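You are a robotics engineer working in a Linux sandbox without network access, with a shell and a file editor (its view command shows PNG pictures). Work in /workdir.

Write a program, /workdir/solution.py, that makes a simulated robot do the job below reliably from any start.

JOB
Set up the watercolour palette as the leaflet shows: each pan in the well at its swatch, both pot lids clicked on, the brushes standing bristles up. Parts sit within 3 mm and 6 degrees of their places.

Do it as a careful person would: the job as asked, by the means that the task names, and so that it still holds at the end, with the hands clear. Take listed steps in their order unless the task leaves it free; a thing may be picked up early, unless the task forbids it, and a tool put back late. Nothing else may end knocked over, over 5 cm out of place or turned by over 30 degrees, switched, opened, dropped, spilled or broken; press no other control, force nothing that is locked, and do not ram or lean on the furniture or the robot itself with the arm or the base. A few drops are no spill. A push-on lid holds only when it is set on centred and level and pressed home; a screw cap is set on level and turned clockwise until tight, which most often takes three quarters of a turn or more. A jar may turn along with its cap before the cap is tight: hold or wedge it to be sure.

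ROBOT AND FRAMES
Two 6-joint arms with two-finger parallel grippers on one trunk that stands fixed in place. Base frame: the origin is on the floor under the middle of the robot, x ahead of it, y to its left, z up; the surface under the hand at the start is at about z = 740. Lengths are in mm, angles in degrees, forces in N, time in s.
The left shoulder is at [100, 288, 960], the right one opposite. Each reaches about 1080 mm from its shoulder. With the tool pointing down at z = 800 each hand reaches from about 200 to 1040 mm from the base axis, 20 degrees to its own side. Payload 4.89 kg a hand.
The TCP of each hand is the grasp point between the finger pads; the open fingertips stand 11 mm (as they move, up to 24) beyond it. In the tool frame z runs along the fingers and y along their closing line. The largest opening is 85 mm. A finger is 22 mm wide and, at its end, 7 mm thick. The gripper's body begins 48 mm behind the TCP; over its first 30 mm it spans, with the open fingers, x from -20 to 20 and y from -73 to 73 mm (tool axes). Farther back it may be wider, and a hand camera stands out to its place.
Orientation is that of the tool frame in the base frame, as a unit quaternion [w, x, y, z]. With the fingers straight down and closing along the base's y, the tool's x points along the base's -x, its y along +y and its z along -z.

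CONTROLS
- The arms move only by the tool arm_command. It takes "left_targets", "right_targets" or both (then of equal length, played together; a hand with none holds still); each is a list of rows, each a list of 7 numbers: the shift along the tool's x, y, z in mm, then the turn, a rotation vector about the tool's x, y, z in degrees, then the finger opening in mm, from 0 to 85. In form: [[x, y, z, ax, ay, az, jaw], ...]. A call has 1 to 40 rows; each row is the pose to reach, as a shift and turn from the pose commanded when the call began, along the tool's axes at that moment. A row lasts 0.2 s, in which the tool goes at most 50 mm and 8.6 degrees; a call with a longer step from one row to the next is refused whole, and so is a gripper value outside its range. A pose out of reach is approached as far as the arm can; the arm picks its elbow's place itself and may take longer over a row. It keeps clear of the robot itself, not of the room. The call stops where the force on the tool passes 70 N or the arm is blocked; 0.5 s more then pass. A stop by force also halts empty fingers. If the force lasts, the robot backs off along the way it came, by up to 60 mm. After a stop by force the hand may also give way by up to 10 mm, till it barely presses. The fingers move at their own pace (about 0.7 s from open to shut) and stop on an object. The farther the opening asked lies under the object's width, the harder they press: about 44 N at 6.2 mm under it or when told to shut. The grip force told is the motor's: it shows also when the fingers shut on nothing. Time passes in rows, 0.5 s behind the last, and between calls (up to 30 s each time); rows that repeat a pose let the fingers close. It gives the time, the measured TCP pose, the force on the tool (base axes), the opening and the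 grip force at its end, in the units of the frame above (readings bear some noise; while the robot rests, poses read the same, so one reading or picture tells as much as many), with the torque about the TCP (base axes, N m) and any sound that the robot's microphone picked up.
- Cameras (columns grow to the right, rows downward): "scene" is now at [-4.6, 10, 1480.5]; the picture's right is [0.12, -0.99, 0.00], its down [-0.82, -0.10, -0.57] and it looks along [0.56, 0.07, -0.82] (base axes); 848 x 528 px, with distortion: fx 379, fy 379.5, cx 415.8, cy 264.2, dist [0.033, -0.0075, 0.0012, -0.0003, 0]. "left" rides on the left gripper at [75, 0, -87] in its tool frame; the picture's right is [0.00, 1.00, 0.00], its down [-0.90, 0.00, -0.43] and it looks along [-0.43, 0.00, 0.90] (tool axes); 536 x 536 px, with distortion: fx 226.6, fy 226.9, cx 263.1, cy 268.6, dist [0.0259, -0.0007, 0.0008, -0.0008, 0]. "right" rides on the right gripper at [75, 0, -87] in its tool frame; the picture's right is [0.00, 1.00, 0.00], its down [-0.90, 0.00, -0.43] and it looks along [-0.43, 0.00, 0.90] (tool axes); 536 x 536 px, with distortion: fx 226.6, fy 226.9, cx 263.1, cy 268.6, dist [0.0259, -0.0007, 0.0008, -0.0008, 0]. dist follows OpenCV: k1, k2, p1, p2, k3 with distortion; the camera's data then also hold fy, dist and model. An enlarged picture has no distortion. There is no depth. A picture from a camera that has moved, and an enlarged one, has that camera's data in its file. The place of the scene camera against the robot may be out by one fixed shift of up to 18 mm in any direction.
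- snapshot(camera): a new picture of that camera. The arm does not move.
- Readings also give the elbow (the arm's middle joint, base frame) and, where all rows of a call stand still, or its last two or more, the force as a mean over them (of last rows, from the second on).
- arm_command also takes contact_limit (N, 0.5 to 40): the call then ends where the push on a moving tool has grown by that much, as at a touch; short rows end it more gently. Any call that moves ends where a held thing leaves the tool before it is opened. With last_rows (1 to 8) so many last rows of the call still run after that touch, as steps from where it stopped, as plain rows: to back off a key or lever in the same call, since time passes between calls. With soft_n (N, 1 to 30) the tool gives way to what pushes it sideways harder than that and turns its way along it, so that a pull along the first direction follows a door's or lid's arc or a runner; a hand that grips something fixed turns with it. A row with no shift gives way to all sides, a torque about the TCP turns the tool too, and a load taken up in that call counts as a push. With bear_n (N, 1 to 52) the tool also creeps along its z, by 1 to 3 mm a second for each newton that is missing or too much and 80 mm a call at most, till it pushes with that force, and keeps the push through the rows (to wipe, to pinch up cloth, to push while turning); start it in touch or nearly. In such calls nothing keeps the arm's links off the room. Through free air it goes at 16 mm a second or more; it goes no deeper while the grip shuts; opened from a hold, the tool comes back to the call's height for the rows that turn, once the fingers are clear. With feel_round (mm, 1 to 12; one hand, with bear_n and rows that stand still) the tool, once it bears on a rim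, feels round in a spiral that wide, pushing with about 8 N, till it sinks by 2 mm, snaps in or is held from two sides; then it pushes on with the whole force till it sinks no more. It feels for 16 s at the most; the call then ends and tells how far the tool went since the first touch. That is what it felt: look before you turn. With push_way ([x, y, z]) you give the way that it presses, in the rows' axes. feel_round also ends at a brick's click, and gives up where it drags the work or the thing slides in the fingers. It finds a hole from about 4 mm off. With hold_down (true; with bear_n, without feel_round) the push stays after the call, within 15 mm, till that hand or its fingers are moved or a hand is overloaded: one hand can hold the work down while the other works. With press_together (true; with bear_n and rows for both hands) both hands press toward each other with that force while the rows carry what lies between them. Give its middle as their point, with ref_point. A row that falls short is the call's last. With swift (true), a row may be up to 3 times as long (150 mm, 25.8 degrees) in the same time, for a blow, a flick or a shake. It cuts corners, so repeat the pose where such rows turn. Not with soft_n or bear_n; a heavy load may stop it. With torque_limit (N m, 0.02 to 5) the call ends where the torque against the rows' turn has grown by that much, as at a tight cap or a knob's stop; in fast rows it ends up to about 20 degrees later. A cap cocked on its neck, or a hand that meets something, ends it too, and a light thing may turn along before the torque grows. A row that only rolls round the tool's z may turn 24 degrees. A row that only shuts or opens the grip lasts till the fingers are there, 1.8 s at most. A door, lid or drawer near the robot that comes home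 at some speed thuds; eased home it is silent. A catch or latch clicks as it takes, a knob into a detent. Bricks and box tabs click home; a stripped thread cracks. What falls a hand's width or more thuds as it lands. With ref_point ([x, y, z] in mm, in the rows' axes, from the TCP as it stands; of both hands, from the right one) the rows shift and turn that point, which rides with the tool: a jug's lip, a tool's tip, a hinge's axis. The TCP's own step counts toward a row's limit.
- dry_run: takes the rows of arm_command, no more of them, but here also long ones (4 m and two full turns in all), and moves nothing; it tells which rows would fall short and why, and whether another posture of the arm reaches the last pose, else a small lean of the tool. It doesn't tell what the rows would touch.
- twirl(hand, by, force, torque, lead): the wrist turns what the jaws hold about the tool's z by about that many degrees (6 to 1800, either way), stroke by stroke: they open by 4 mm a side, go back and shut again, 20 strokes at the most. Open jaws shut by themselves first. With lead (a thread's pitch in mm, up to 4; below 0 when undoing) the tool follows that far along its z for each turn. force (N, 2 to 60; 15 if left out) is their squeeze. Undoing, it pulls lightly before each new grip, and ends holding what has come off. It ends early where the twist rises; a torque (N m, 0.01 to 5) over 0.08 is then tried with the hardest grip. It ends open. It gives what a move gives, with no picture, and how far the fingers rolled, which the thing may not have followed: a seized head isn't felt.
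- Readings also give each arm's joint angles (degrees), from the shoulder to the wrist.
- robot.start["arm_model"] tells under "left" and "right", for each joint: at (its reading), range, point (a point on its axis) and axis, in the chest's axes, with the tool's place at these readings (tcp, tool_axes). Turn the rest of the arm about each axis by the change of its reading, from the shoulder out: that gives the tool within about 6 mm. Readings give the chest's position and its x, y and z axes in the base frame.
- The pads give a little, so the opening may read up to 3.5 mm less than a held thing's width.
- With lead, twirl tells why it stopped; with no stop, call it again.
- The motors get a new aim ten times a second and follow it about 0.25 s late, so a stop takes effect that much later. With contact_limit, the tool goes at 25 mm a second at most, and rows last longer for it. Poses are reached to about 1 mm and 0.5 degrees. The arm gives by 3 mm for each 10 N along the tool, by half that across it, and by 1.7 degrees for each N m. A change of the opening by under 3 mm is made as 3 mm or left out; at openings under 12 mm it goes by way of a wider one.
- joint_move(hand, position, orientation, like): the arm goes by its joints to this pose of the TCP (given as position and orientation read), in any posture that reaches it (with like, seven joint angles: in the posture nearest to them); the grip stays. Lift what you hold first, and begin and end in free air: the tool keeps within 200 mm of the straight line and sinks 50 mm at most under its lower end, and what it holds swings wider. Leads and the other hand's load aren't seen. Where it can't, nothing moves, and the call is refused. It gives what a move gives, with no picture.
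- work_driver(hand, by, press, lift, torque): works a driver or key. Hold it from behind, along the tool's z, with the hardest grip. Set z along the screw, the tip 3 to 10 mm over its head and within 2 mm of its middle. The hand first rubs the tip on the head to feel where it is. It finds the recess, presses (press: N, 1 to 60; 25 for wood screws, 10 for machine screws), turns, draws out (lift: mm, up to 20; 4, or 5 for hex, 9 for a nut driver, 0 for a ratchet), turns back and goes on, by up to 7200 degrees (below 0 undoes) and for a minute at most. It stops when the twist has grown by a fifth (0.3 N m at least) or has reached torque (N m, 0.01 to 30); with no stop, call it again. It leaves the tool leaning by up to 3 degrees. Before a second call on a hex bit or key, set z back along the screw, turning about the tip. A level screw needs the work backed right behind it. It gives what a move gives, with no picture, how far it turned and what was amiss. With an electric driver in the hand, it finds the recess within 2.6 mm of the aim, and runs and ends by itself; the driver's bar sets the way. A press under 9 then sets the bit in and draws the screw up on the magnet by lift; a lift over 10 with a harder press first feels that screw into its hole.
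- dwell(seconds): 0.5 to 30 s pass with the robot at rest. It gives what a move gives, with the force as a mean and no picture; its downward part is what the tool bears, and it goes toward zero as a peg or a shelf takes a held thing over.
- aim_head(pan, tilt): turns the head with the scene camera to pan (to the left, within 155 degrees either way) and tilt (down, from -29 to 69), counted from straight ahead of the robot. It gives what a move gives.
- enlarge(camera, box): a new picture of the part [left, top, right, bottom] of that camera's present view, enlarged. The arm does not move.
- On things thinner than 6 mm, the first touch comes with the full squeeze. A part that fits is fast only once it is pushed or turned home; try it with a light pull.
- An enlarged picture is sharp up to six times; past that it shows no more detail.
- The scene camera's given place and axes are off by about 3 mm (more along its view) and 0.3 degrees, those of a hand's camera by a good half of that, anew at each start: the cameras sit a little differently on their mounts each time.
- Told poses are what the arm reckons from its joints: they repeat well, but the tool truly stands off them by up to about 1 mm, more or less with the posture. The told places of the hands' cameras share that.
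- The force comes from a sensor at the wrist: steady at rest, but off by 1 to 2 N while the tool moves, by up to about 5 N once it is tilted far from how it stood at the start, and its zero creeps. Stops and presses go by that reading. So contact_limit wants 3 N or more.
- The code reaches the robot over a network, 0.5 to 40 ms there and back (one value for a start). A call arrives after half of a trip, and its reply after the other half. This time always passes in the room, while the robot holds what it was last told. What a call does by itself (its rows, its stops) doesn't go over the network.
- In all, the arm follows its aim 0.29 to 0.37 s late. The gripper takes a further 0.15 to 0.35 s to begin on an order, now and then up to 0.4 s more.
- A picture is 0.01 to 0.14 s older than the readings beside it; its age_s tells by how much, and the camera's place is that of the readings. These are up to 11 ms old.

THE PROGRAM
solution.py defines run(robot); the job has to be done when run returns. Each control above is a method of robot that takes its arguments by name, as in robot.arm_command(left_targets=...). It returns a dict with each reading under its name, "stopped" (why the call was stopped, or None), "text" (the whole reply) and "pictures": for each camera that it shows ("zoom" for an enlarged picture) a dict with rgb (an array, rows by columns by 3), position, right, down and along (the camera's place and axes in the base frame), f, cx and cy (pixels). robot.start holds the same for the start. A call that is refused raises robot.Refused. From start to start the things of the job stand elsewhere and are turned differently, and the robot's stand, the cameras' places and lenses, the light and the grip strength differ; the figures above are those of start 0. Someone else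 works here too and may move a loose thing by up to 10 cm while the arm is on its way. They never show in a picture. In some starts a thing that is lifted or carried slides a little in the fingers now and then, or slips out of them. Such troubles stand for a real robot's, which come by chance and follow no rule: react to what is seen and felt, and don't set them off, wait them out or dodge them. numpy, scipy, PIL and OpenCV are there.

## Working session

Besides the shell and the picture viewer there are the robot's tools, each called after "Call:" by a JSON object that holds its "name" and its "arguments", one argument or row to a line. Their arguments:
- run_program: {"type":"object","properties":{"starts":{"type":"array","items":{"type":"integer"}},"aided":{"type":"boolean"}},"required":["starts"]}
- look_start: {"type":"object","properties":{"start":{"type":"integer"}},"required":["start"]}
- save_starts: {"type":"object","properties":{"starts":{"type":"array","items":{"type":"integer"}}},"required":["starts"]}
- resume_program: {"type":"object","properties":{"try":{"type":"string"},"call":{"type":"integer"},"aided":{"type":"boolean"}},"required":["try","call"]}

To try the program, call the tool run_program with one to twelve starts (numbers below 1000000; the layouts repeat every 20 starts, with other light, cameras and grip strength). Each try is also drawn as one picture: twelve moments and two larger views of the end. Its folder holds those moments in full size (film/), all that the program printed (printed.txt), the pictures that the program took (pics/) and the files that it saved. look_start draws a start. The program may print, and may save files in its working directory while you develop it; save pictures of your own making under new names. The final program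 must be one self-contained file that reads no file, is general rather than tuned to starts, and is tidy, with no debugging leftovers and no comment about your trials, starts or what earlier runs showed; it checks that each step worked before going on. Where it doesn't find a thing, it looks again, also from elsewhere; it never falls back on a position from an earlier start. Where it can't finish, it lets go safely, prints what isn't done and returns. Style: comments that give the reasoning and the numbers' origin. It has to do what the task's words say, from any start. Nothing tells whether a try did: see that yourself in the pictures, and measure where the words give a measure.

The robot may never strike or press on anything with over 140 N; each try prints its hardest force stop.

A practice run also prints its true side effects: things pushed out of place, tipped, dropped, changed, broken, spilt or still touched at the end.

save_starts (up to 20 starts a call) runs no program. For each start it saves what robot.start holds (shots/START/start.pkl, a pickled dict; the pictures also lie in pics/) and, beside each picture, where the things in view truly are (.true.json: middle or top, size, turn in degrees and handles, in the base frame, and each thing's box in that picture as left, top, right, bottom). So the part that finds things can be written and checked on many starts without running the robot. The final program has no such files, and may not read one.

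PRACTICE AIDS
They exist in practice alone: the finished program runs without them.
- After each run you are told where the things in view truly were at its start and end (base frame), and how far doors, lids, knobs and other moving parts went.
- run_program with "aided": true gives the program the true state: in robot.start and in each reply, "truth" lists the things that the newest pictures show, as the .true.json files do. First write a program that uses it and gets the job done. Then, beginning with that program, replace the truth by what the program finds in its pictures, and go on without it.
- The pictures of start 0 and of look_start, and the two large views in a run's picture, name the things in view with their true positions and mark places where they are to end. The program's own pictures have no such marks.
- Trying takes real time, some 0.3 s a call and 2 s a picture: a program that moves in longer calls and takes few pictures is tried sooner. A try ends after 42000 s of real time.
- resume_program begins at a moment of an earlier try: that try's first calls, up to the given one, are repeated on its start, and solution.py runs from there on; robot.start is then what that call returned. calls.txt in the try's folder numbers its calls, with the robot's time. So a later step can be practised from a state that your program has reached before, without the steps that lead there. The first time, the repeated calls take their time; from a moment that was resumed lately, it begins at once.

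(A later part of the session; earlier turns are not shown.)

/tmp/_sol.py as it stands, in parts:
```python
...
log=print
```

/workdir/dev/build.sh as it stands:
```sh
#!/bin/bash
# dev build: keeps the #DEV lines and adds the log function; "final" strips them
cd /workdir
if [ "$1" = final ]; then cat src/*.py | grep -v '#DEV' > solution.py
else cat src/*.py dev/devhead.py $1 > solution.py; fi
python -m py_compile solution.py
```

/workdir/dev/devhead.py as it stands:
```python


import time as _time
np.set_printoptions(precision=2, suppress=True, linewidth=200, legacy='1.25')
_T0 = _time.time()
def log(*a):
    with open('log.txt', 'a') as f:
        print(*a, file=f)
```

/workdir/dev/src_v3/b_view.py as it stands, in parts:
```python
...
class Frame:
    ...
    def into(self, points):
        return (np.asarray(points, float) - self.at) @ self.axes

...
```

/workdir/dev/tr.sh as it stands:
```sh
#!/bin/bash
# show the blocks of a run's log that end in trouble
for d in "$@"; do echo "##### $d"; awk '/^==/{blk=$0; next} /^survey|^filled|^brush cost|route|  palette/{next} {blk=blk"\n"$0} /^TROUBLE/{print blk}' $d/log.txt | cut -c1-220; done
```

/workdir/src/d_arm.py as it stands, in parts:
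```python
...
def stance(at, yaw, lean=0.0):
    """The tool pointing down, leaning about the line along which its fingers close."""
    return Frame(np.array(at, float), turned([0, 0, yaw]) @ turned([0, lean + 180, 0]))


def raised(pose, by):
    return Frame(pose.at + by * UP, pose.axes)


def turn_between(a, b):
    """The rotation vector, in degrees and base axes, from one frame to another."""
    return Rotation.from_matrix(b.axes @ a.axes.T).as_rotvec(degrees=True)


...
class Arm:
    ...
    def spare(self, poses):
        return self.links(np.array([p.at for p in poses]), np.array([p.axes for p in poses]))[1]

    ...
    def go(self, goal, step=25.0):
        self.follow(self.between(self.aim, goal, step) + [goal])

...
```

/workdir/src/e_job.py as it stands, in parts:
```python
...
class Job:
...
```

Call:
{"name": "run_program", "arguments": {
  "starts": [16,17,18,19,11,12]
}}

```text
start 16: the program ran to its end; ended at 744 s after 551 calls; force stops 0; side effects: none; picture: runs/023_start16/film.png
truly, at the start (base frame, mm): wooden palette middle [536.0, 122.0, 751.0], turned -96.0 degrees; deep white pan middle [502.0, 350.0, 746.0], turned 77.0 degrees; deep silver pan middle [402.0, 146.0, 746.0], turned -86.0 degrees; deep gold pan middle [336.0, 403.0, 746.0], turned 21.0 degrees; deep copper pan middle [568.0, 315.0, 746.0], turned 86.0 degrees; deep bronze pan middle [399.0, -17.0, 746.0], turned -91.0 degrees; deep red pan middle [429.0, 416.0, 746.0], turned -52.0 degrees; deep pink pan middle [344.0, 189.0, 746.0], turned 125.0 degrees; deep purple pan middle [566.0, 369.0, 746.0], turned -172.0 degrees; deep blue pan middle [312.0, 65.0, 746.0], turned -111.0 degrees; deep teal pan middle [396.0, 299.0, 746.0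], turned 90.0 degrees; deep green pan middle [412.0, 539.0, 746.0], turned -159.0 degrees; deep black pan middle [660.0, 442.0, 746.0], turned -174.0 degrees; steel water pot middle [610.0, -83.0, 757.0], turned -76.0 degrees; steel water pot middle [528.0, -86.0, 757.0], turned -112.0 degrees; mixing dish middle [295.0, 289.0, 748.0], turned -55.0 degrees
truly, at the end (base frame, mm): wooden palette middle [536.0, 122.0, 751.0], turned -96.0 degrees; deep white pan middle [606.0, 238.0, 763.0], turned 65.0 degrees; deep silver pan middle [601.0, 190.0, 763.0], turned -134.0 degrees; deep gold pan middle [597.0, 143.0, 763.0], turned 56.0 degrees; deep copper pan middle [592.0, 95.0, 763.0], turned 83.0 degrees; deep bronze pan middle [552.0, 244.0, 763.0], turned -92.0 degrees; deep red pan middle [548.0, 196.0, 763.0], turned -128.0 degrees; deep pink pan middle [543.0, 148.0, 763.0], turned 76.0 degrees; deep purple pan middle [538.0, 100.0, 763.0], turned -137.0 degrees; deep blue pan middle [498.0, 249.0, 763.0], turned -87.0 degrees; deep teal pan middle [494.0, 201.0, 763.0], turned 138.0 degrees; deep green pan middle [489.0, 153.0, 763.0], turned 165.0 degrees; deep black pan middle [484.0, 105.0, 763.0], turned 66.0 degrees; steel water pot middle [583.0, 44.0, 774.0], turned -76.0 degrees; steel water pot middle [578.0, -6.0, 774.0], turned -76.0 degrees; mixing dish middle [295.0, 289.0, 748.0], turned -55.0 degrees
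dish: the fingers did not close on it
dish: the fingers did not close on it
dish: the fingers did not close on it
dish: the fingers did not close on it
dish: the fingers did not close on it
dish: the fingers did not close on it
Not done: dish.

start 17: the program ran to its end; ended at 619 s after 465 calls; force stops 0; side effects: none; picture: runs/023_start17/film.png
truly, at the start (base frame, mm): wooden palette middle [643.0, 103.0, 751.0], turned -94.0 degrees; deep white pan middle [502.0, 405.0, 746.0], turned -73.0 degrees; deep silver pan middle [506.0, 149.0, 746.0], turned 38.0 degrees; deep gold pan middle [435.0, 326.0, 746.0], turned 67.0 degrees; deep copper pan middle [729.0, 331.0, 746.0], turned -61.0 degrees; deep bronze pan middle [469.0, 3.0, 746.0], turned 49.0 degrees; deep red pan middle [587.0, 422.0, 746.0], turned -179.0 degrees; deep pink pan middle [488.0, 210.0, 746.0], turned 17.0 degrees; deep purple pan middle [635.0, 296.0, 746.0], turned -85.0 degrees; deep blue pan middle [437.0, 143.0, 746.0], turned 87.0 degrees; deep teal pan middle [499.0, 300.0, 746.0], turned -89.0 degrees; deep green pan middle [418.0, 426.0, 746.0], turned 23.0 degrees; deep black pan middle [761.0, 429.0, 746.0], turned -173.0 degrees; steel water pot middle [737.0, -96.0, 757.0], turned -113.0 degrees; steel water pot middle [610.0, -93.0, 757.0], turned -86.0 degrees; mixing dish middle [498.0, -210.0, 748.0], turned 171.0 degrees
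truly, at the end (base frame, mm): wooden palette middle [643.0, 103.0, 751.0], turned -94.0 degrees; deep white pan middle [710.0, 220.0, 763.0], turned -120.0 degrees; deep silver pan middle [707.0, 173.0, 763.0], turned -9.0 degrees; deep gold pan middle [702.0, 125.0, 763.0], turned 115.0 degrees; deep copper pan middle [698.0, 77.0, 763.0], turned -133.0 degrees; deep bronze pan middle [656.0, 225.0, 763.0], turned 72.0 degrees; deep red pan middle [653.0, 177.0, 763.0], turned 86.0 degrees; deep pink pan middle [649.0, 129.0, 763.0], turned 18.0 degrees; deep purple pan middle [645.0, 81.0, 763.0], turned -109.0 degrees; deep blue pan middle [602.0, 228.0, 763.0], turned 99.0 degrees; deep teal pan middle [599.0, 181.0, 763.0], turned -41.0 degrees; deep green pan middle [595.0, 134.0, 763.0], turned -73.0 degrees; deep black pan middle [591.0, 85.0, 763.0], turned 79.0 degrees; steel water pot middle [687.0, -24.0, 774.0], turned -53.0 degrees; steel water pot middle [691.0, 27.0, 774.0], turned -74.0 degrees; mixing dish middle [596.0, 29.0, 765.0], turned -117.0 degrees
The palette is set up.

start 18: the program ran to its end; ended at 679 s after 518 calls; force stops 0; side effects: none; picture: runs/023_start18/film.png
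truly, at the start (base frame, mm): wooden palette middle [599.0, 116.0, 751.0], turned -90.0 degrees; deep white pan middle [483.0, 438.0, 746.0], turned -76.0 degrees; deep silver pan middle [452.0, 169.0, 746.0], turned 33.0 degrees; deep gold pan middle [436.0, 250.0, 746.0], turned 148.0 degrees; deep copper pan middle [679.0, 326.0, 746.0], turned 135.0 degrees; deep bronze pan middle [450.0, -40.0, 746.0], turned -42.0 degrees; deep red pan middle [544.0, 394.0, 746.0], turned -88.0 degrees; deep pink pan middle [353.0, 199.0, 746.0], turned 153.0 degrees; deep purple pan middle [616.0, 316.0, 746.0], turned 37.0 degrees; deep blue pan middle [428.0, 24.0, 746.0], turned -168.0 degrees; deep teal pan middle [536.0, 316.0, 746.0], turned 54.0 degrees; deep green pan middle [414.0, 345.0, 746.0], turned -141.0 degrees; deep black pan middle [605.0, 436.0, 746.0], turned -59.0 degrees; steel water pot middle [684.0, -99.0, 757.0], turned -179.0 degrees; steel water pot middle [561.0, -125.0, 757.0], turned -116.0 degrees; mixing dish middle [724.0, -211.0, 748.0], turned -66.0 degrees
truly, at the end (base frame, mm): wooden palette middle [600.0, 115.0, 751.0], turned -90.0 degrees; deep white pan middle [658.0, 238.0, 763.0], turned -123.0 degrees; deep silver pan middle [657.0, 189.0, 763.0], turned -27.0 degrees; deep gold pan middle [658.0, 142.0, 763.0], turned 77.0 degrees; deep copper pan middle [658.0, 94.0, 763.0], turned 63.0 degrees; deep bronze pan middle [603.0, 237.0, 763.0], turned -19.0 degrees; deep red pan middle [603.0, 189.0, 763.0], turned -165.0 degrees; deep pink pan middle [604.0, 142.0, 763.0], turned 118.0 degrees; deep purple pan middle [603.0, 94.0, 763.0], turned -11.0 degrees; deep blue pan middle [549.0, 238.0, 763.0], turned -167.0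 degrees; deep teal pan middle [549.0, 190.0, 763.0], turned 64.0 degrees; deep green pan middle [550.0, 142.0, 763.0], turned 159.0 degrees; deep black pan middle [550.0, 93.0, 763.0], turned -155.0 degrees; steel water pot middle [653.0, 43.0, 774.0], turned -131.0 degrees; steel water pot middle [654.0, -9.0, 774.0], turned -79.0 degrees; mixing dish middle [560.0, 37.0, 765.0], turned -6.0 degrees
blue pan: the left arm was stopped: stopped in row 8 (left hand): the held thing left the tool; the commanded pose is now the measured one
teal pan: the fingers did not close on it
The palette is set up.

start 19: the program ran to its end; ended at 649 s after 485 calls; force stops 0; side effects: none; picture: runs/023_start19/film.png
truly, at the start (base frame, mm): wooden palette middle [658.0, 158.0, 751.0], turned -86.0 degrees; deep white pan middle [557.0, 462.0, 746.0], turned -70.0 degrees; deep silver pan middle [425.0, 152.0, 746.0], turned 19.0 degrees; deep gold pan middle [508.0, 268.0, 746.0], turned 18.0 degrees; deep copper pan middle [706.0, 390.0, 746.0], turned 165.0 degrees; deep bronze pan middle [517.0, 99.0, 746.0], turned 109.0 degrees; deep red pan middle [563.0, 562.0, 746.0], turned -51.0 degrees; deep pink pan middle [451.0, 281.0, 746.0], turned -83.0 degrees; deep purple pan middle [633.0, 423.0, 746.0], turned -111.0 degrees; deep blue pan middle [485.0, 192.0, 746.0], turned 155.0 degrees; deep teal pan middle [479.0, 337.0, 746.0], turned -83.0 degrees; deep green pan middle [432.0, 504.0, 746.0], turned 116.0 degrees; deep black pan middle [687.0, 488.0, 746.0], turned 11.0 degrees; steel water pot middle [676.0, -45.0, 757.0], turned -79.0 degrees; steel water pot middle [616.0, -33.0, 757.0], turned -94.0 degrees; mixing dish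 middle [567.0, -181.0, 748.0], turned -86.0 degrees
truly, at the end (base frame, mm): wooden palette middle [658.0, 158.0, 751.0], turned -86.0 degrees; deep white pan middle [706.0, 284.0, 763.0], turned -95.0 degrees; deep silver pan middle [710.0, 237.0, 763.0], turned -41.0 degrees; deep gold pan middle [714.0, 189.0, 763.0], turned -42.0 degrees; deep copper pan middle [717.0, 141.0, 763.0], turned 81.0 degrees; deep bronze pan middle [652.0, 280.0, 763.0], turned 133.0 degrees; deep red pan middle [656.0, 233.0, 763.0], turned -52.0 degrees; deep pink pan middle [660.0, 185.0, 763.0], turned -155.0 degrees; deep purple pan middle [664.0, 137.0, 763.0], turned -171.0 degrees; deep blue pan middle [599.0, 276.0, 763.0], turned 168.0 degrees; deep teal pan middle [602.0, 228.0, 763.0], turned -144.0 degrees; deep green pan middle [606.0, 180.0, 763.0], turned 44.0 degrees; deep black pan middle [610.0, 132.0, 763.0], turned -84.0 degrees; steel water pot middle [718.0, 90.0, 774.0], turned -101.0 degrees; steel water pot middle [721.0, 39.0, 774.0], turned -96.0 degrees; mixing dish middle [624.0, 78.0, 765.0], turned -110.0 degrees
The palette is set up.

start 11: the program ran to its end; ended at 694 s after 498 calls; force stops 0; side effects: none; picture: runs/023_start11/film.png
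truly, at the start (base frame, mm): wooden palette middle [759.0, 177.0, 751.0], turned 95.0 degrees; deep white pan middle [670.0, 454.0, 746.0], turned 145.0 degrees; deep silver pan middle [555.0, 161.0, 746.0], turned -68.0 degrees; deep gold pan middle [525.0, 419.0, 746.0], turned 126.0 degrees; deep copper pan middle [780.0, 376.0, 746.0], turned 4.0 degrees; deep bronze pan middle [625.0, 225.0, 746.0], turned -77.0 degrees; deep red pan middle [757.0, 485.0, 746.0], turned -92.0 degrees; deep pink pan middle [523.0, 252.0, 746.0], turned 116.0 degrees; deep purple pan middle [834.0, 381.0, 746.0], turned -73.0 degrees; deep blue pan middle [598.0, 89.0, 746.0], turned -108.0 degrees; deep teal pan middle [595.0, 357.0, 746.0], turned -71.0 degrees; deep green pan middle [594.0, 476.0, 746.0], turned 57.0 degrees; deep black pan middle [735.0, 429.0, 746.0], turned 4.0 degrees; steel water pot middle [908.0, -94.0, 757.0], turned 167.0 degrees; steel water pot middle [723.0, -80.0, 757.0], turned -122.0 degrees; mixing dish middle [792.0, -24.0, 748.0], turned 178.0 degrees
truly, at the end (base frame, mm): wooden palette middle [759.0, 177.0, 751.0], turned 95.0 degrees; deep white pan middle [712.0, 51.0, 763.0], turned 126.0 degrees; deep silver pan middle [708.0, 98.0, 763.0], turned -128.0 degrees; deep gold pan middle [703.0, 146.0, 763.0], turned 54.0 degrees; deep copper pan middle [699.0, 194.0, 763.0], turned 28.0 degrees; deep bronze pan middle [766.0, 55.0, 763.0], turned -78.0 degrees; deep red pan middle [761.0, 103.0, 763.0], turned -93.0 degrees; deep pink pan middle [758.0, 151.0, 763.0], turned 68.0 degrees; deep purple pan middle [753.0, 199.0, 763.0], turned -146.0 degrees; deep blue pan middle [820.0, 60.0, 763.0], turned -95.0 degrees; deep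 teal pan middle [816.0, 108.0, 763.0], turned -131.0 degrees; deep green pan middle [811.0, 155.0, 763.0], turned 75.0 degrees; deep black pan middle [808.0, 203.0, 763.0], turned -57.0 degrees; steel water pot middle [695.0, 296.0, 774.0], turned -108.0 degrees; steel water pot middle [699.0, 246.0, 774.0], turned -158.0 degrees; mixing dish middle [792.0, 258.0, 765.0], turned -170.0 degrees
white pan: the left arm was stopped: stopped in row 16 (left hand): the held thing left the tool; the commanded pose is now the measured one
green pan: the left arm was stopped: stopped in row 17 (left hand): the held thing left the tool; the commanded pose is now the measured one
The palette is set up.

start 12: the program ran to its end; ended at 748 s after 546 calls; force stops 0; side effects: none; picture: runs/023_start12/film.png
truly, at the start (base frame, mm): wooden palette middle [667.0, 176.0, 751.0], turned -91.0 degrees; deep white pan middle [466.0, 365.0, 746.0], turned -22.0 degrees; deep silver pan middle [500.0, 300.0, 746.0], turned -93.0 degrees; deep gold pan middle [407.0, 326.0, 746.0], turned -101.0 degrees; deep copper pan middle [722.0, 405.0, 746.0], turned -90.0 degrees; deep bronze pan middle [518.0, 169.0, 746.0], turned 58.0 degrees; deep red pan middle [569.0, 432.0, 746.0], turned -87.0 degrees; deep pink pan middle [422.0, 222.0, 746.0], turned -176.0 degrees; deep purple pan middle [629.0, 385.0, 746.0], turned -120.0 degrees; deep blue pan middle [424.0, 104.0, 746.0], turned 69.0 degrees; deep teal pan middle [573.0, 361.0, 746.0], turned -87.0 degrees; deep green pan middle [431.0, 470.0, 746.0], turned -135.0 degrees; deep black pan middle [548.0, 519.0, 746.0], turned -32.0 degrees; steel water pot middle [697.0, -59.0, 757.0], turned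 54.0 degrees; steel water pot middle [572.0, -22.0, 757.0], turned -105.0 degrees; mixing dish middle [412.0, -94.0, 748.0], turned -50.0 degrees
truly, at the end (base frame, mm): wooden palette middle [667.0, 176.0, 751.0], turned -91.0 degrees; deep white pan middle [728.0, 297.0, 763.0], turned -22.0 degrees; deep silver pan middle [726.0, 249.0, 763.0], turned -166.0 degrees; deep gold pan middle [725.0, 202.0, 763.0], turned -126.0 degrees; deep copper pan middle [724.0, 153.0, 763.0], turned -29.0 degrees; deep bronze pan middle [674.0, 298.0, 763.0], turned 70.0 degrees; deep red pan middle [672.0, 251.0, 763.0], turned -51.0 degrees; deep pink pan middle [671.0, 202.0, 763.0], turned -117.0 degrees; deep purple pan middle [670.0, 155.0, 763.0], turned -84.0 degrees; deep blue pan middle [619.0, 299.0, 763.0], turned 93.0 degrees; deep teal pan middle [618.0, 252.0, 763.0], turned -99.0 degrees; deep green pan middle [617.0, 204.0, 763.0], turned -111.0 degrees; deep black pan middle [616.0, 156.0, 763.0], turned 3.0 degrees; steel water pot middle [718.0, 51.0, 774.0], turned 103.0 degrees; steel water pot middle [719.0, 102.0, 774.0], turned -117.0 degrees; mixing dish middle [625.0, 100.0, 765.0], turned -50.0 degrees
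gold pan: the fingers did not close on it
The palette is set up.
```

```bash
cd /workdir; dev/tr.sh runs/023_start16 | head -60; dev/tr.sh runs/023_start18 runs/023_start12 runs/023_start11
```

```text
##### runs/023_start16
== dish 368.8 379
plan left lean 0 yaw [ -0. -48.] cost 0.61 from [296.24 287.48 740.  ] 0 to [489.    47.99 757.5 ]
  located [296.13 289.02 739.82] off [-0.12  1.54 -0.18] [  0.3    0.96 160.  ]
  down [-0.23 -0.02 14.03] False
  gripped 37.7 0.0 [-0.4, 0.3, 0.7]
TROUBLE the fingers did not close on it
== dish 387.3 395
plan left lean 0 yaw [36. 60.] cost 0.75 from [296.24 287.48 740.  ] 0 to [488.91  48.02 757.5 ]
  located [295.9  289.17 739.83] off [-0.34  1.69 -0.17] [  0.3    0.95 161.  ]
  down [ 0.3  -0.37 14.32] False
  gripped 37.7 0.0 [0.0, -0.2, 0.3]
TROUBLE the fingers did not close on it
== dish 406.5 413
plan left lean 0 yaw [-36. -48.] cost 0.61 from [296.24 287.48 740.  ] 0 to [488.84  48.   757.5 ]
  located [295.97 288.87 739.82] off [-0.28  1.39 -0.18] [  0.2    0.95 160.  ]
  down [ 0.13  0.23 11.83] False
  gripped 37.7 0.0 [-0.3, 0.4, 0.6]
TROUBLE the fingers did not close on it
== dish 425.7 431
plan left lean 0 yaw [72. 72.] cost 0.77 from [296.24 287.48 740.  ] 0 to [488.86  48.   757.5 ]
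  located [295.76 289.1  739.9 ] off [-0.48  1.62 -0.1 ] [  0.34   0.96 161.  ]
  down [ 0.04  0.1  13.35] False
  gripped 37.7 0.0 [-0.4, 0.1, 0.8]
TROUBLE the fingers did not close on it
== dish 445.7 446
plan left lean 0 yaw [-72. -72.] cost 0.68 from [296.24 287.48 740.  ] 0 to [488.89  48.01 757.5 ]
  located [295.93 288.54 739.74] off [-0.32  1.05 -0.26] [  0.15   0.97 161.  ]
  down [ 0.17  0.16 11.01] False
  gripped 36.5 0.0 [-0.3, -0.5, 0.6]
TROUBLE the fingers did not close on it
== dish 465.5 463
plan left lean 0 yaw [108.  84.] cost 0.91 from [296.24 287.48 740.  ] 0 to [488.77  48.   757.5 ]
  located [295.64 288.88 739.72] off [-0.6   1.4  -0.28] [  0.45   0.95 161.  ]
  down [-0.14  0.02 15.03] False
  gripped 36.5 0.0 [-0.2, -0.2, 0.5]
TROUBLE the fingers did not close on it
##### runs/023_start18
== blue pan 237.0 247
plan left lean 0 yaw [-36. -12.] cost 0.59 from [427.  25. 740.] 0 to [549.78 238.4  757.5 ]
  located [428.78  24.56 740.44] off [ 1.78 -0.44  0.44] [  0.03   1.   162.  ]
  down [ 0.52 -0.16  1.06] False
  gripped 32.8 30.8 [-0.2, 0.4, 0.5]
  REPLY 251.0 None stopped in row 8 (left hand): the held thing left the tool; the commanded pose is now the measured one [477.5 108.1 811.9] 25.6
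TROUBLE the left arm was stopped: stopped in row 8 (left hand): the held thing left the tool; the commanded pose is now the measured one
== teal pan 285.2 294
plan left lean 0 yaw [  0. -48.] cost 1.19 from [537. 317. 740.] 0 to [549.89 190.36 757.5 ]
  located [536.77 317.01 740.5 ] off [-0.23  0.01  0.5 ] [  0.05   0.98 162.  ]
  down [-0.07  0.19  0.4 ] False
  gripped 26.4 0.1 [0.0, 0.7, 0.8]
TROUBLE the fingers did not close on it
##### runs/023_start12
== gold pan 74.1 88
plan left lean 0 yaw [12. 72.] cost 0.85 from [408. 326. 740.] 0 to [725.79 201.47 757.5 ]
  located [407.62 326.31 739.94] off [-0.38  0.31 -0.06] [  0.02   0.98 162.  ]
  down [ 0.78 -0.01  0.26] False
  gripped 26.2 0.1 [-0.1, 0.4, 0.2]
TROUBLE the fingers did not close on it
##### runs/023_start11
== white pan 17.7 35
plan left lean -9 yaw [ 36. -12.] cost 1.04 from [668. 453. 740.] 0 to [710.54  49.91 757.5 ]
  located [668.27 453.08 740.64] off [0.27 0.08 0.64] [  0.06   1.   163.  ]
  down [ 0.16 -0.16 -0.18] False
  gripped 32.8 16.7 [-0.2, 0.0, 0.6]
  REPLY 33.5 None stopped in row 16 (left hand): the held thing left the tool; the commanded pose is now the measured one [703.7 113.3 812.1] 25.7
TROUBLE the left arm was stopped: stopped in row 16 (left hand): the held thing left the tool; the commanded pose is now the measured one
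== green pan 329.8 336
plan left lean -9 yaw [72. 60.] cost 1.42 from [592. 475. 740.] 0 to [809.93 154.86 757.5 ]
  located [592.27 475.01 740.62] off [0.27 0.01 0.62] [  0.2   1.  163. ]
  down [-0.06  0.42  0.44] False
  gripped 32.8 16.7 [0.0, 0.2, 0.5]
  REPLY 345.8 None stopped in row 17 (left hand): the held thing left the tool; the commanded pose is now the measured one [801.8 166.7 813.9] 25.7
TROUBLE the left arm was stopped: stopped in row 17 (left hand): the held thing left the tool; the commanded pose is now the measured one
```

```bash
cd /workdir; cat > dev/xr.py <<'EOF'
DEV_SEATS = []
def run(robot):
    job = Job(robot)
    arm = job.arms[0]
    log(arm.base, robot.start['arm_model']['left'])
    arm.go(stance((400, 289, 900), 0), 45)
    def dry(poses):
        start = arm.aim
        rows = [[*start.into(p.at), *(turn_between(start, p) @ start.axes), 54] for p in poses]
        return robot.dry_run(left_targets=np.array(rows).tolist())
    r = dry([stance((296, 289, 900), 0), stance((296, 289, 769), 0)])
    log({k: v for k, v in r.items() if k != 'pictures'})
    r = dry([stance((396, 289, 900), 0), stance((396, 289, 769), 0)])
    log({k: v for k, v in r.items() if k != 'pictures'})
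    for x, y, yaw, lean in ((296, 289, 0, 17), (296, 289, 0, -17), (296, 289, 180, 17), (310, 289, 0, 0), (320, 289, 0, 0), (330, 289, 0, 0), (280, 200, 0, 0), (280, 100, 0, 0), (280, 400, 0, 0), (280, 500, 0, 0)):
        p = stance((x, y, 765), yaw, lean)
        r = dry([raised(p, 130), p])
        log(x, y, yaw, lean, arm.spare([p]), r['text'][:400])
EOF
dev/build.sh dev/xr.py
```

```text
(no output)
```

Call:
{"name": "run_program", "arguments": {
  "starts": [16],
  "aided": true
}}

```text
start 16: the program ran to its end; ended at 2 s after 13 calls; force stops 0; side effects: none; picture: runs/024_start16/film.png
truly, at the start (base frame, mm): wooden palette middle [536.0, 122.0, 751.0], turned -96.0 degrees; deep white pan middle [502.0, 350.0, 746.0], turned 77.0 degrees; deep silver pan middle [402.0, 146.0, 746.0], turned -86.0 degrees; deep gold pan middle [336.0, 403.0, 746.0], turned 21.0 degrees; deep copper pan middle [568.0, 315.0, 746.0], turned 86.0 degrees; deep bronze pan middle [399.0, -17.0, 746.0], turned -91.0 degrees; deep red pan middle [429.0, 416.0, 746.0], turned -52.0 degrees; deep pink pan middle [344.0, 189.0, 746.0], turned 125.0 degrees; deep purple pan middle [566.0, 369.0, 746.0], turned -172.0 degrees; deep blue pan middle [312.0, 65.0, 746.0], turned -111.0 degrees; deep teal pan middle [396.0, 299.0, 746.0], turned 90.0 degrees; deep green pan middle [412.0, 539.0, 746.0], turned -159.0 degrees; deep black pan middle [660.0, 442.0, 746.0], turned -174.0 degrees; steel water pot middle [610.0, -83.0, 757.0], turned -76.0 degrees; steel water pot middle [528.0, -86.0, 757.0], turned -112.0 degrees; mixing dish middle [295.0, 289.0, 748.0], turned -55.0 degrees
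truly, at the end (base frame, mm): wooden palette middle [536.0, 122.0, 751.0], turned -96.0 degrees; deep white pan middle [502.0, 350.0, 746.0], turned 77.0 degrees; deep silver pan middle [402.0, 146.0, 746.0], turned -86.0 degrees; deep gold pan middle [336.0, 403.0, 746.0], turned 21.0 degrees; deep copper pan middle [568.0, 315.0, 746.0], turned 86.0 degrees; deep bronze pan middle [399.0, -17.0, 746.0], turned -91.0 degrees; deep red pan middle [429.0, 416.0, 746.0], turned -52.0 degrees; deep pink pan middle [344.0, 189.0, 746.0], turned 125.0 degrees; deep purple pan middle [566.0, 369.0, 746.0], turned -172.0 degrees; deep blue pan middle [312.0, 65.0, 746.0], turned -111.0 degrees; deep teal pan middle [396.0, 299.0, 746.0], turned 90.0 degrees; deep green pan middle [412.0, 539.0, 746.0], turned -159.0 degrees; deep black pan middle [660.0, 442.0, 746.0], turned -174.0 degrees; steel water pot middle [610.0, -83.0, 757.0], turned -76.0 degrees; steel water pot middle [528.0, -86.0, 757.0], turned -112.0 degrees; mixing dish middle [295.0, 289.0, 748.0], turned -55.0 degrees
```

```bash
cd /workdir; cat runs/024_start16/log.txt | cut -c1-1500
```

```text
[ 60.  420.  960.2] {'at': [-26.57, -30.45, 0.0, 122.96, 92.53, 89.95, -26.55], 'range': [[-170.0, 170.0], [-95.0, 112.0], [0.0, 0.0], [2.0, 164.0], [-66.0, 273.0], [-170.0, 170.0], [-175.0, 175.0]], 'point': [[60.0, 420.0, 0.0], [121.7, 296.6, 0.0], [121.7, 296.6, 0.0], [-129.5, 317.4, 366.4], [220.8, 492.6, 349.2], [277.6, 379.0, 349.2], [367.1, 423.7, 249.2]], 'axis': [[0.0, 0.0, -1.0], [-0.4473, 0.8944, 0.0], [0.0, 0.0, 0.0], [-0.4473, 0.8944, 0.0], [0.4473, -0.8944, 0.0], [0.8944, 0.4473, 0.0004], [-0.0007, 0.0006, 1.0]], 'slides': [False, False, False, False, False, False, False], 'tcp': [367.2, 423.6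, 107.2], 'tool_axes': [[-1.0, -0.0002, -0.0007], [-0.0002, 1.0, -0.0006], [0.0007, -0.0006, -1.0]]}
{'stopped': None, 'text': "left hand would fall short: row 2 (row 2: the arm would meet the robot's body; short by 14.0 mm and 0.0 degrees; no clear posture reaches the last pose from here; it does with the tool turned by [-11.0, 11.0, 0.0] degrees about the base axes)", 'left hand would fall short': "row 2 (row 2: the arm would meet the robot's body; short by 14.0 mm and 0.0 degrees; no clear posture reaches the last pose from here; it does with the tool turned by [-11.0, 11.0, 0.0] degrees about the base axes)", 'truth': [{'name': 'wooden palette', 'centre': [536.0, 122.0, 751.0], 'size': [300.0, 172.0, 22.0], 'yaw': -96.0, 'tilt': 0, 'foot_top_z': [740.0, 762.0]}, {'name': 'deep white pan', 'centre': [502.0, 350.0, 746.0], 'size': [33.0, 33.0, 12.0], 'yaw': 77.0, 'tilt': 0, 'foot_top_z': [740.0, 752.0]}, {'name': 'deep silver pan', 'centre': [402.0, 146.0, 746.0], 'size': [33.0, 33.0, 12.0], 'yaw': -86.0, 'tilt': 0, 'foot_top_z': [740.0, 752.0]}, {'name': 'deep gold pan', 'centre': [336.0, 403.0, 746.0], 'size': [33.0, 33.0, 12.0], 'yaw': 21.0, 'tilt': 0, 'foot_top_z': [740.0, 752.0]}, {'name': 'deep copper pan', 'centre': [568.0, 315.0, 746.0], 'size': [33.0, 33.0, 12.0], 'yaw': 86.0, 'tilt': 0, 'foot_top_z': [740.0, 752.0]}, {'name': 'deep bronze pan', 'centre': [399.0, -17.0, 746.0], 'size': [33.0, 33.0, 12.0], 'yaw': -91.0, 'tilt': 0, 'foot_top_z': [740.0, 752.0]}, {'name': 'deep red pan', 'centre': [429.0, 416.0, 746.0], 'size': [33.0, 33.0, 12.0], 'yaw': -52.0, 'tilt
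{'stopped': None, 'text': 'every row is in reach', 'every row is in reach': '', 'truth': [{'name': 'wooden palette', 'centre': [536.0, 122.0, 751.0], 'size': [300.0, 172.0, 22.0], 'yaw': -96.0, 'tilt': 0, 'foot_top_z': [740.0, 762.0]}, {'name': 'deep white pan', 'centre': [502.0, 350.0, 746.0], 'size': [33.0, 33.0, 12.0], 'yaw': 77.0, 'tilt': 0, 'foot_top_z': [740.0, 752.0]}, {'name': 'deep silver pan', 'centre': [402.0, 146.0, 746.0], 'size': [33.0, 33.0, 12.0], 'yaw': -86.0, 'tilt': 0, 'foot_top_z': [740.0, 752.0]}, {'name': 'deep gold pan', 'centre': [336.0, 403.0, 746.0], 'size': [33.0, 33.0, 12.0], 'yaw': 21.0, 'tilt': 0, 'foot_top_z': [740.0, 752.0]}, {'name': 'deep copper pan', 'centre': [568.0, 315.0, 746.0], 'size': [33.0, 33.0, 12.0], 'yaw': 86.0, 'tilt': 0, 'foot_top_z': [740.0, 752.0]}, {'name': 'deep bronze pan', 'centre': [399.0, -17.0, 746.0], 'size': [33.0, 33.0, 12.0], 'yaw': -91.0, 'tilt': 0, 'foot_top_z': [740.0, 752.0]}, {'name': 'deep red pan', 'centre': [429.0, 416.0, 746.0], 'size': [33.0, 33.0, 12.0], 'yaw': -52.0, 'tilt': 0, 'foot_top_z': [740.0, 752.0]}, {'name': 'deep pink pan', 'centre': [344.0, 189.0, 746.0], 'size': [33.0, 33.0, 12.0], 'yaw': 125.0, 'tilt': 0, 'foot_top_z': [740.0, 752.0]}, {'name': 'deep purple pan', 'centre': [566.0, 369.0, 746.0], 'size': [33.0, 33.0, 12.0], 'yaw': -172.0, 'tilt': 0, 'foot_top_z': [740.0, 752.0]}, {'name': 'deep blue pan', 'centre': [312.0, 65.0, 746.0], 'size': [33.0, 33.0, 12.0], 'yaw': -111.0, 'tilt': 0, 'f
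296 289 0 17 [133.56] every row is in reach
296 289 0 -17 [10.87] left hand would fall short: row 2 (row 2: the arm would meet the robot's body; short by 129.0 mm and 0.0 degrees; no clear posture reaches the last pose from here; it does with the tool turned by [-10.0, 11.0, -3.0] degrees about the base axes)
296 289 180 17 [10.87] left hand would fall short: row 1, 2 (row 1: the arm would meet the robot's body; short by 8.0 mm and 14.0 degrees; another posture of the arm reaches the last pose)
310 289 0 0 [82.24] every row is in reach
320 289 0 0 [91.14] every row is in reach
330 289 0 0 [100.1] every row is in reach
280 200 0 0 [111.13] every row is in reach
280 100 0 0 [188.33] every row is in reach
280 400 0 0 [20.91] left hand would fall short: row 2 (row 2: the arm would meet the robot's body; short by 88.0 mm and 0.0 degrees; another posture of the arm reaches the last pose)
280 500 0 0 [34.09] left hand would fall short: row 2 (row 2: the arm would meet the robot's body; short by 76.0 mm and 0.0 degrees; another posture of the arm reaches the last pose)
```

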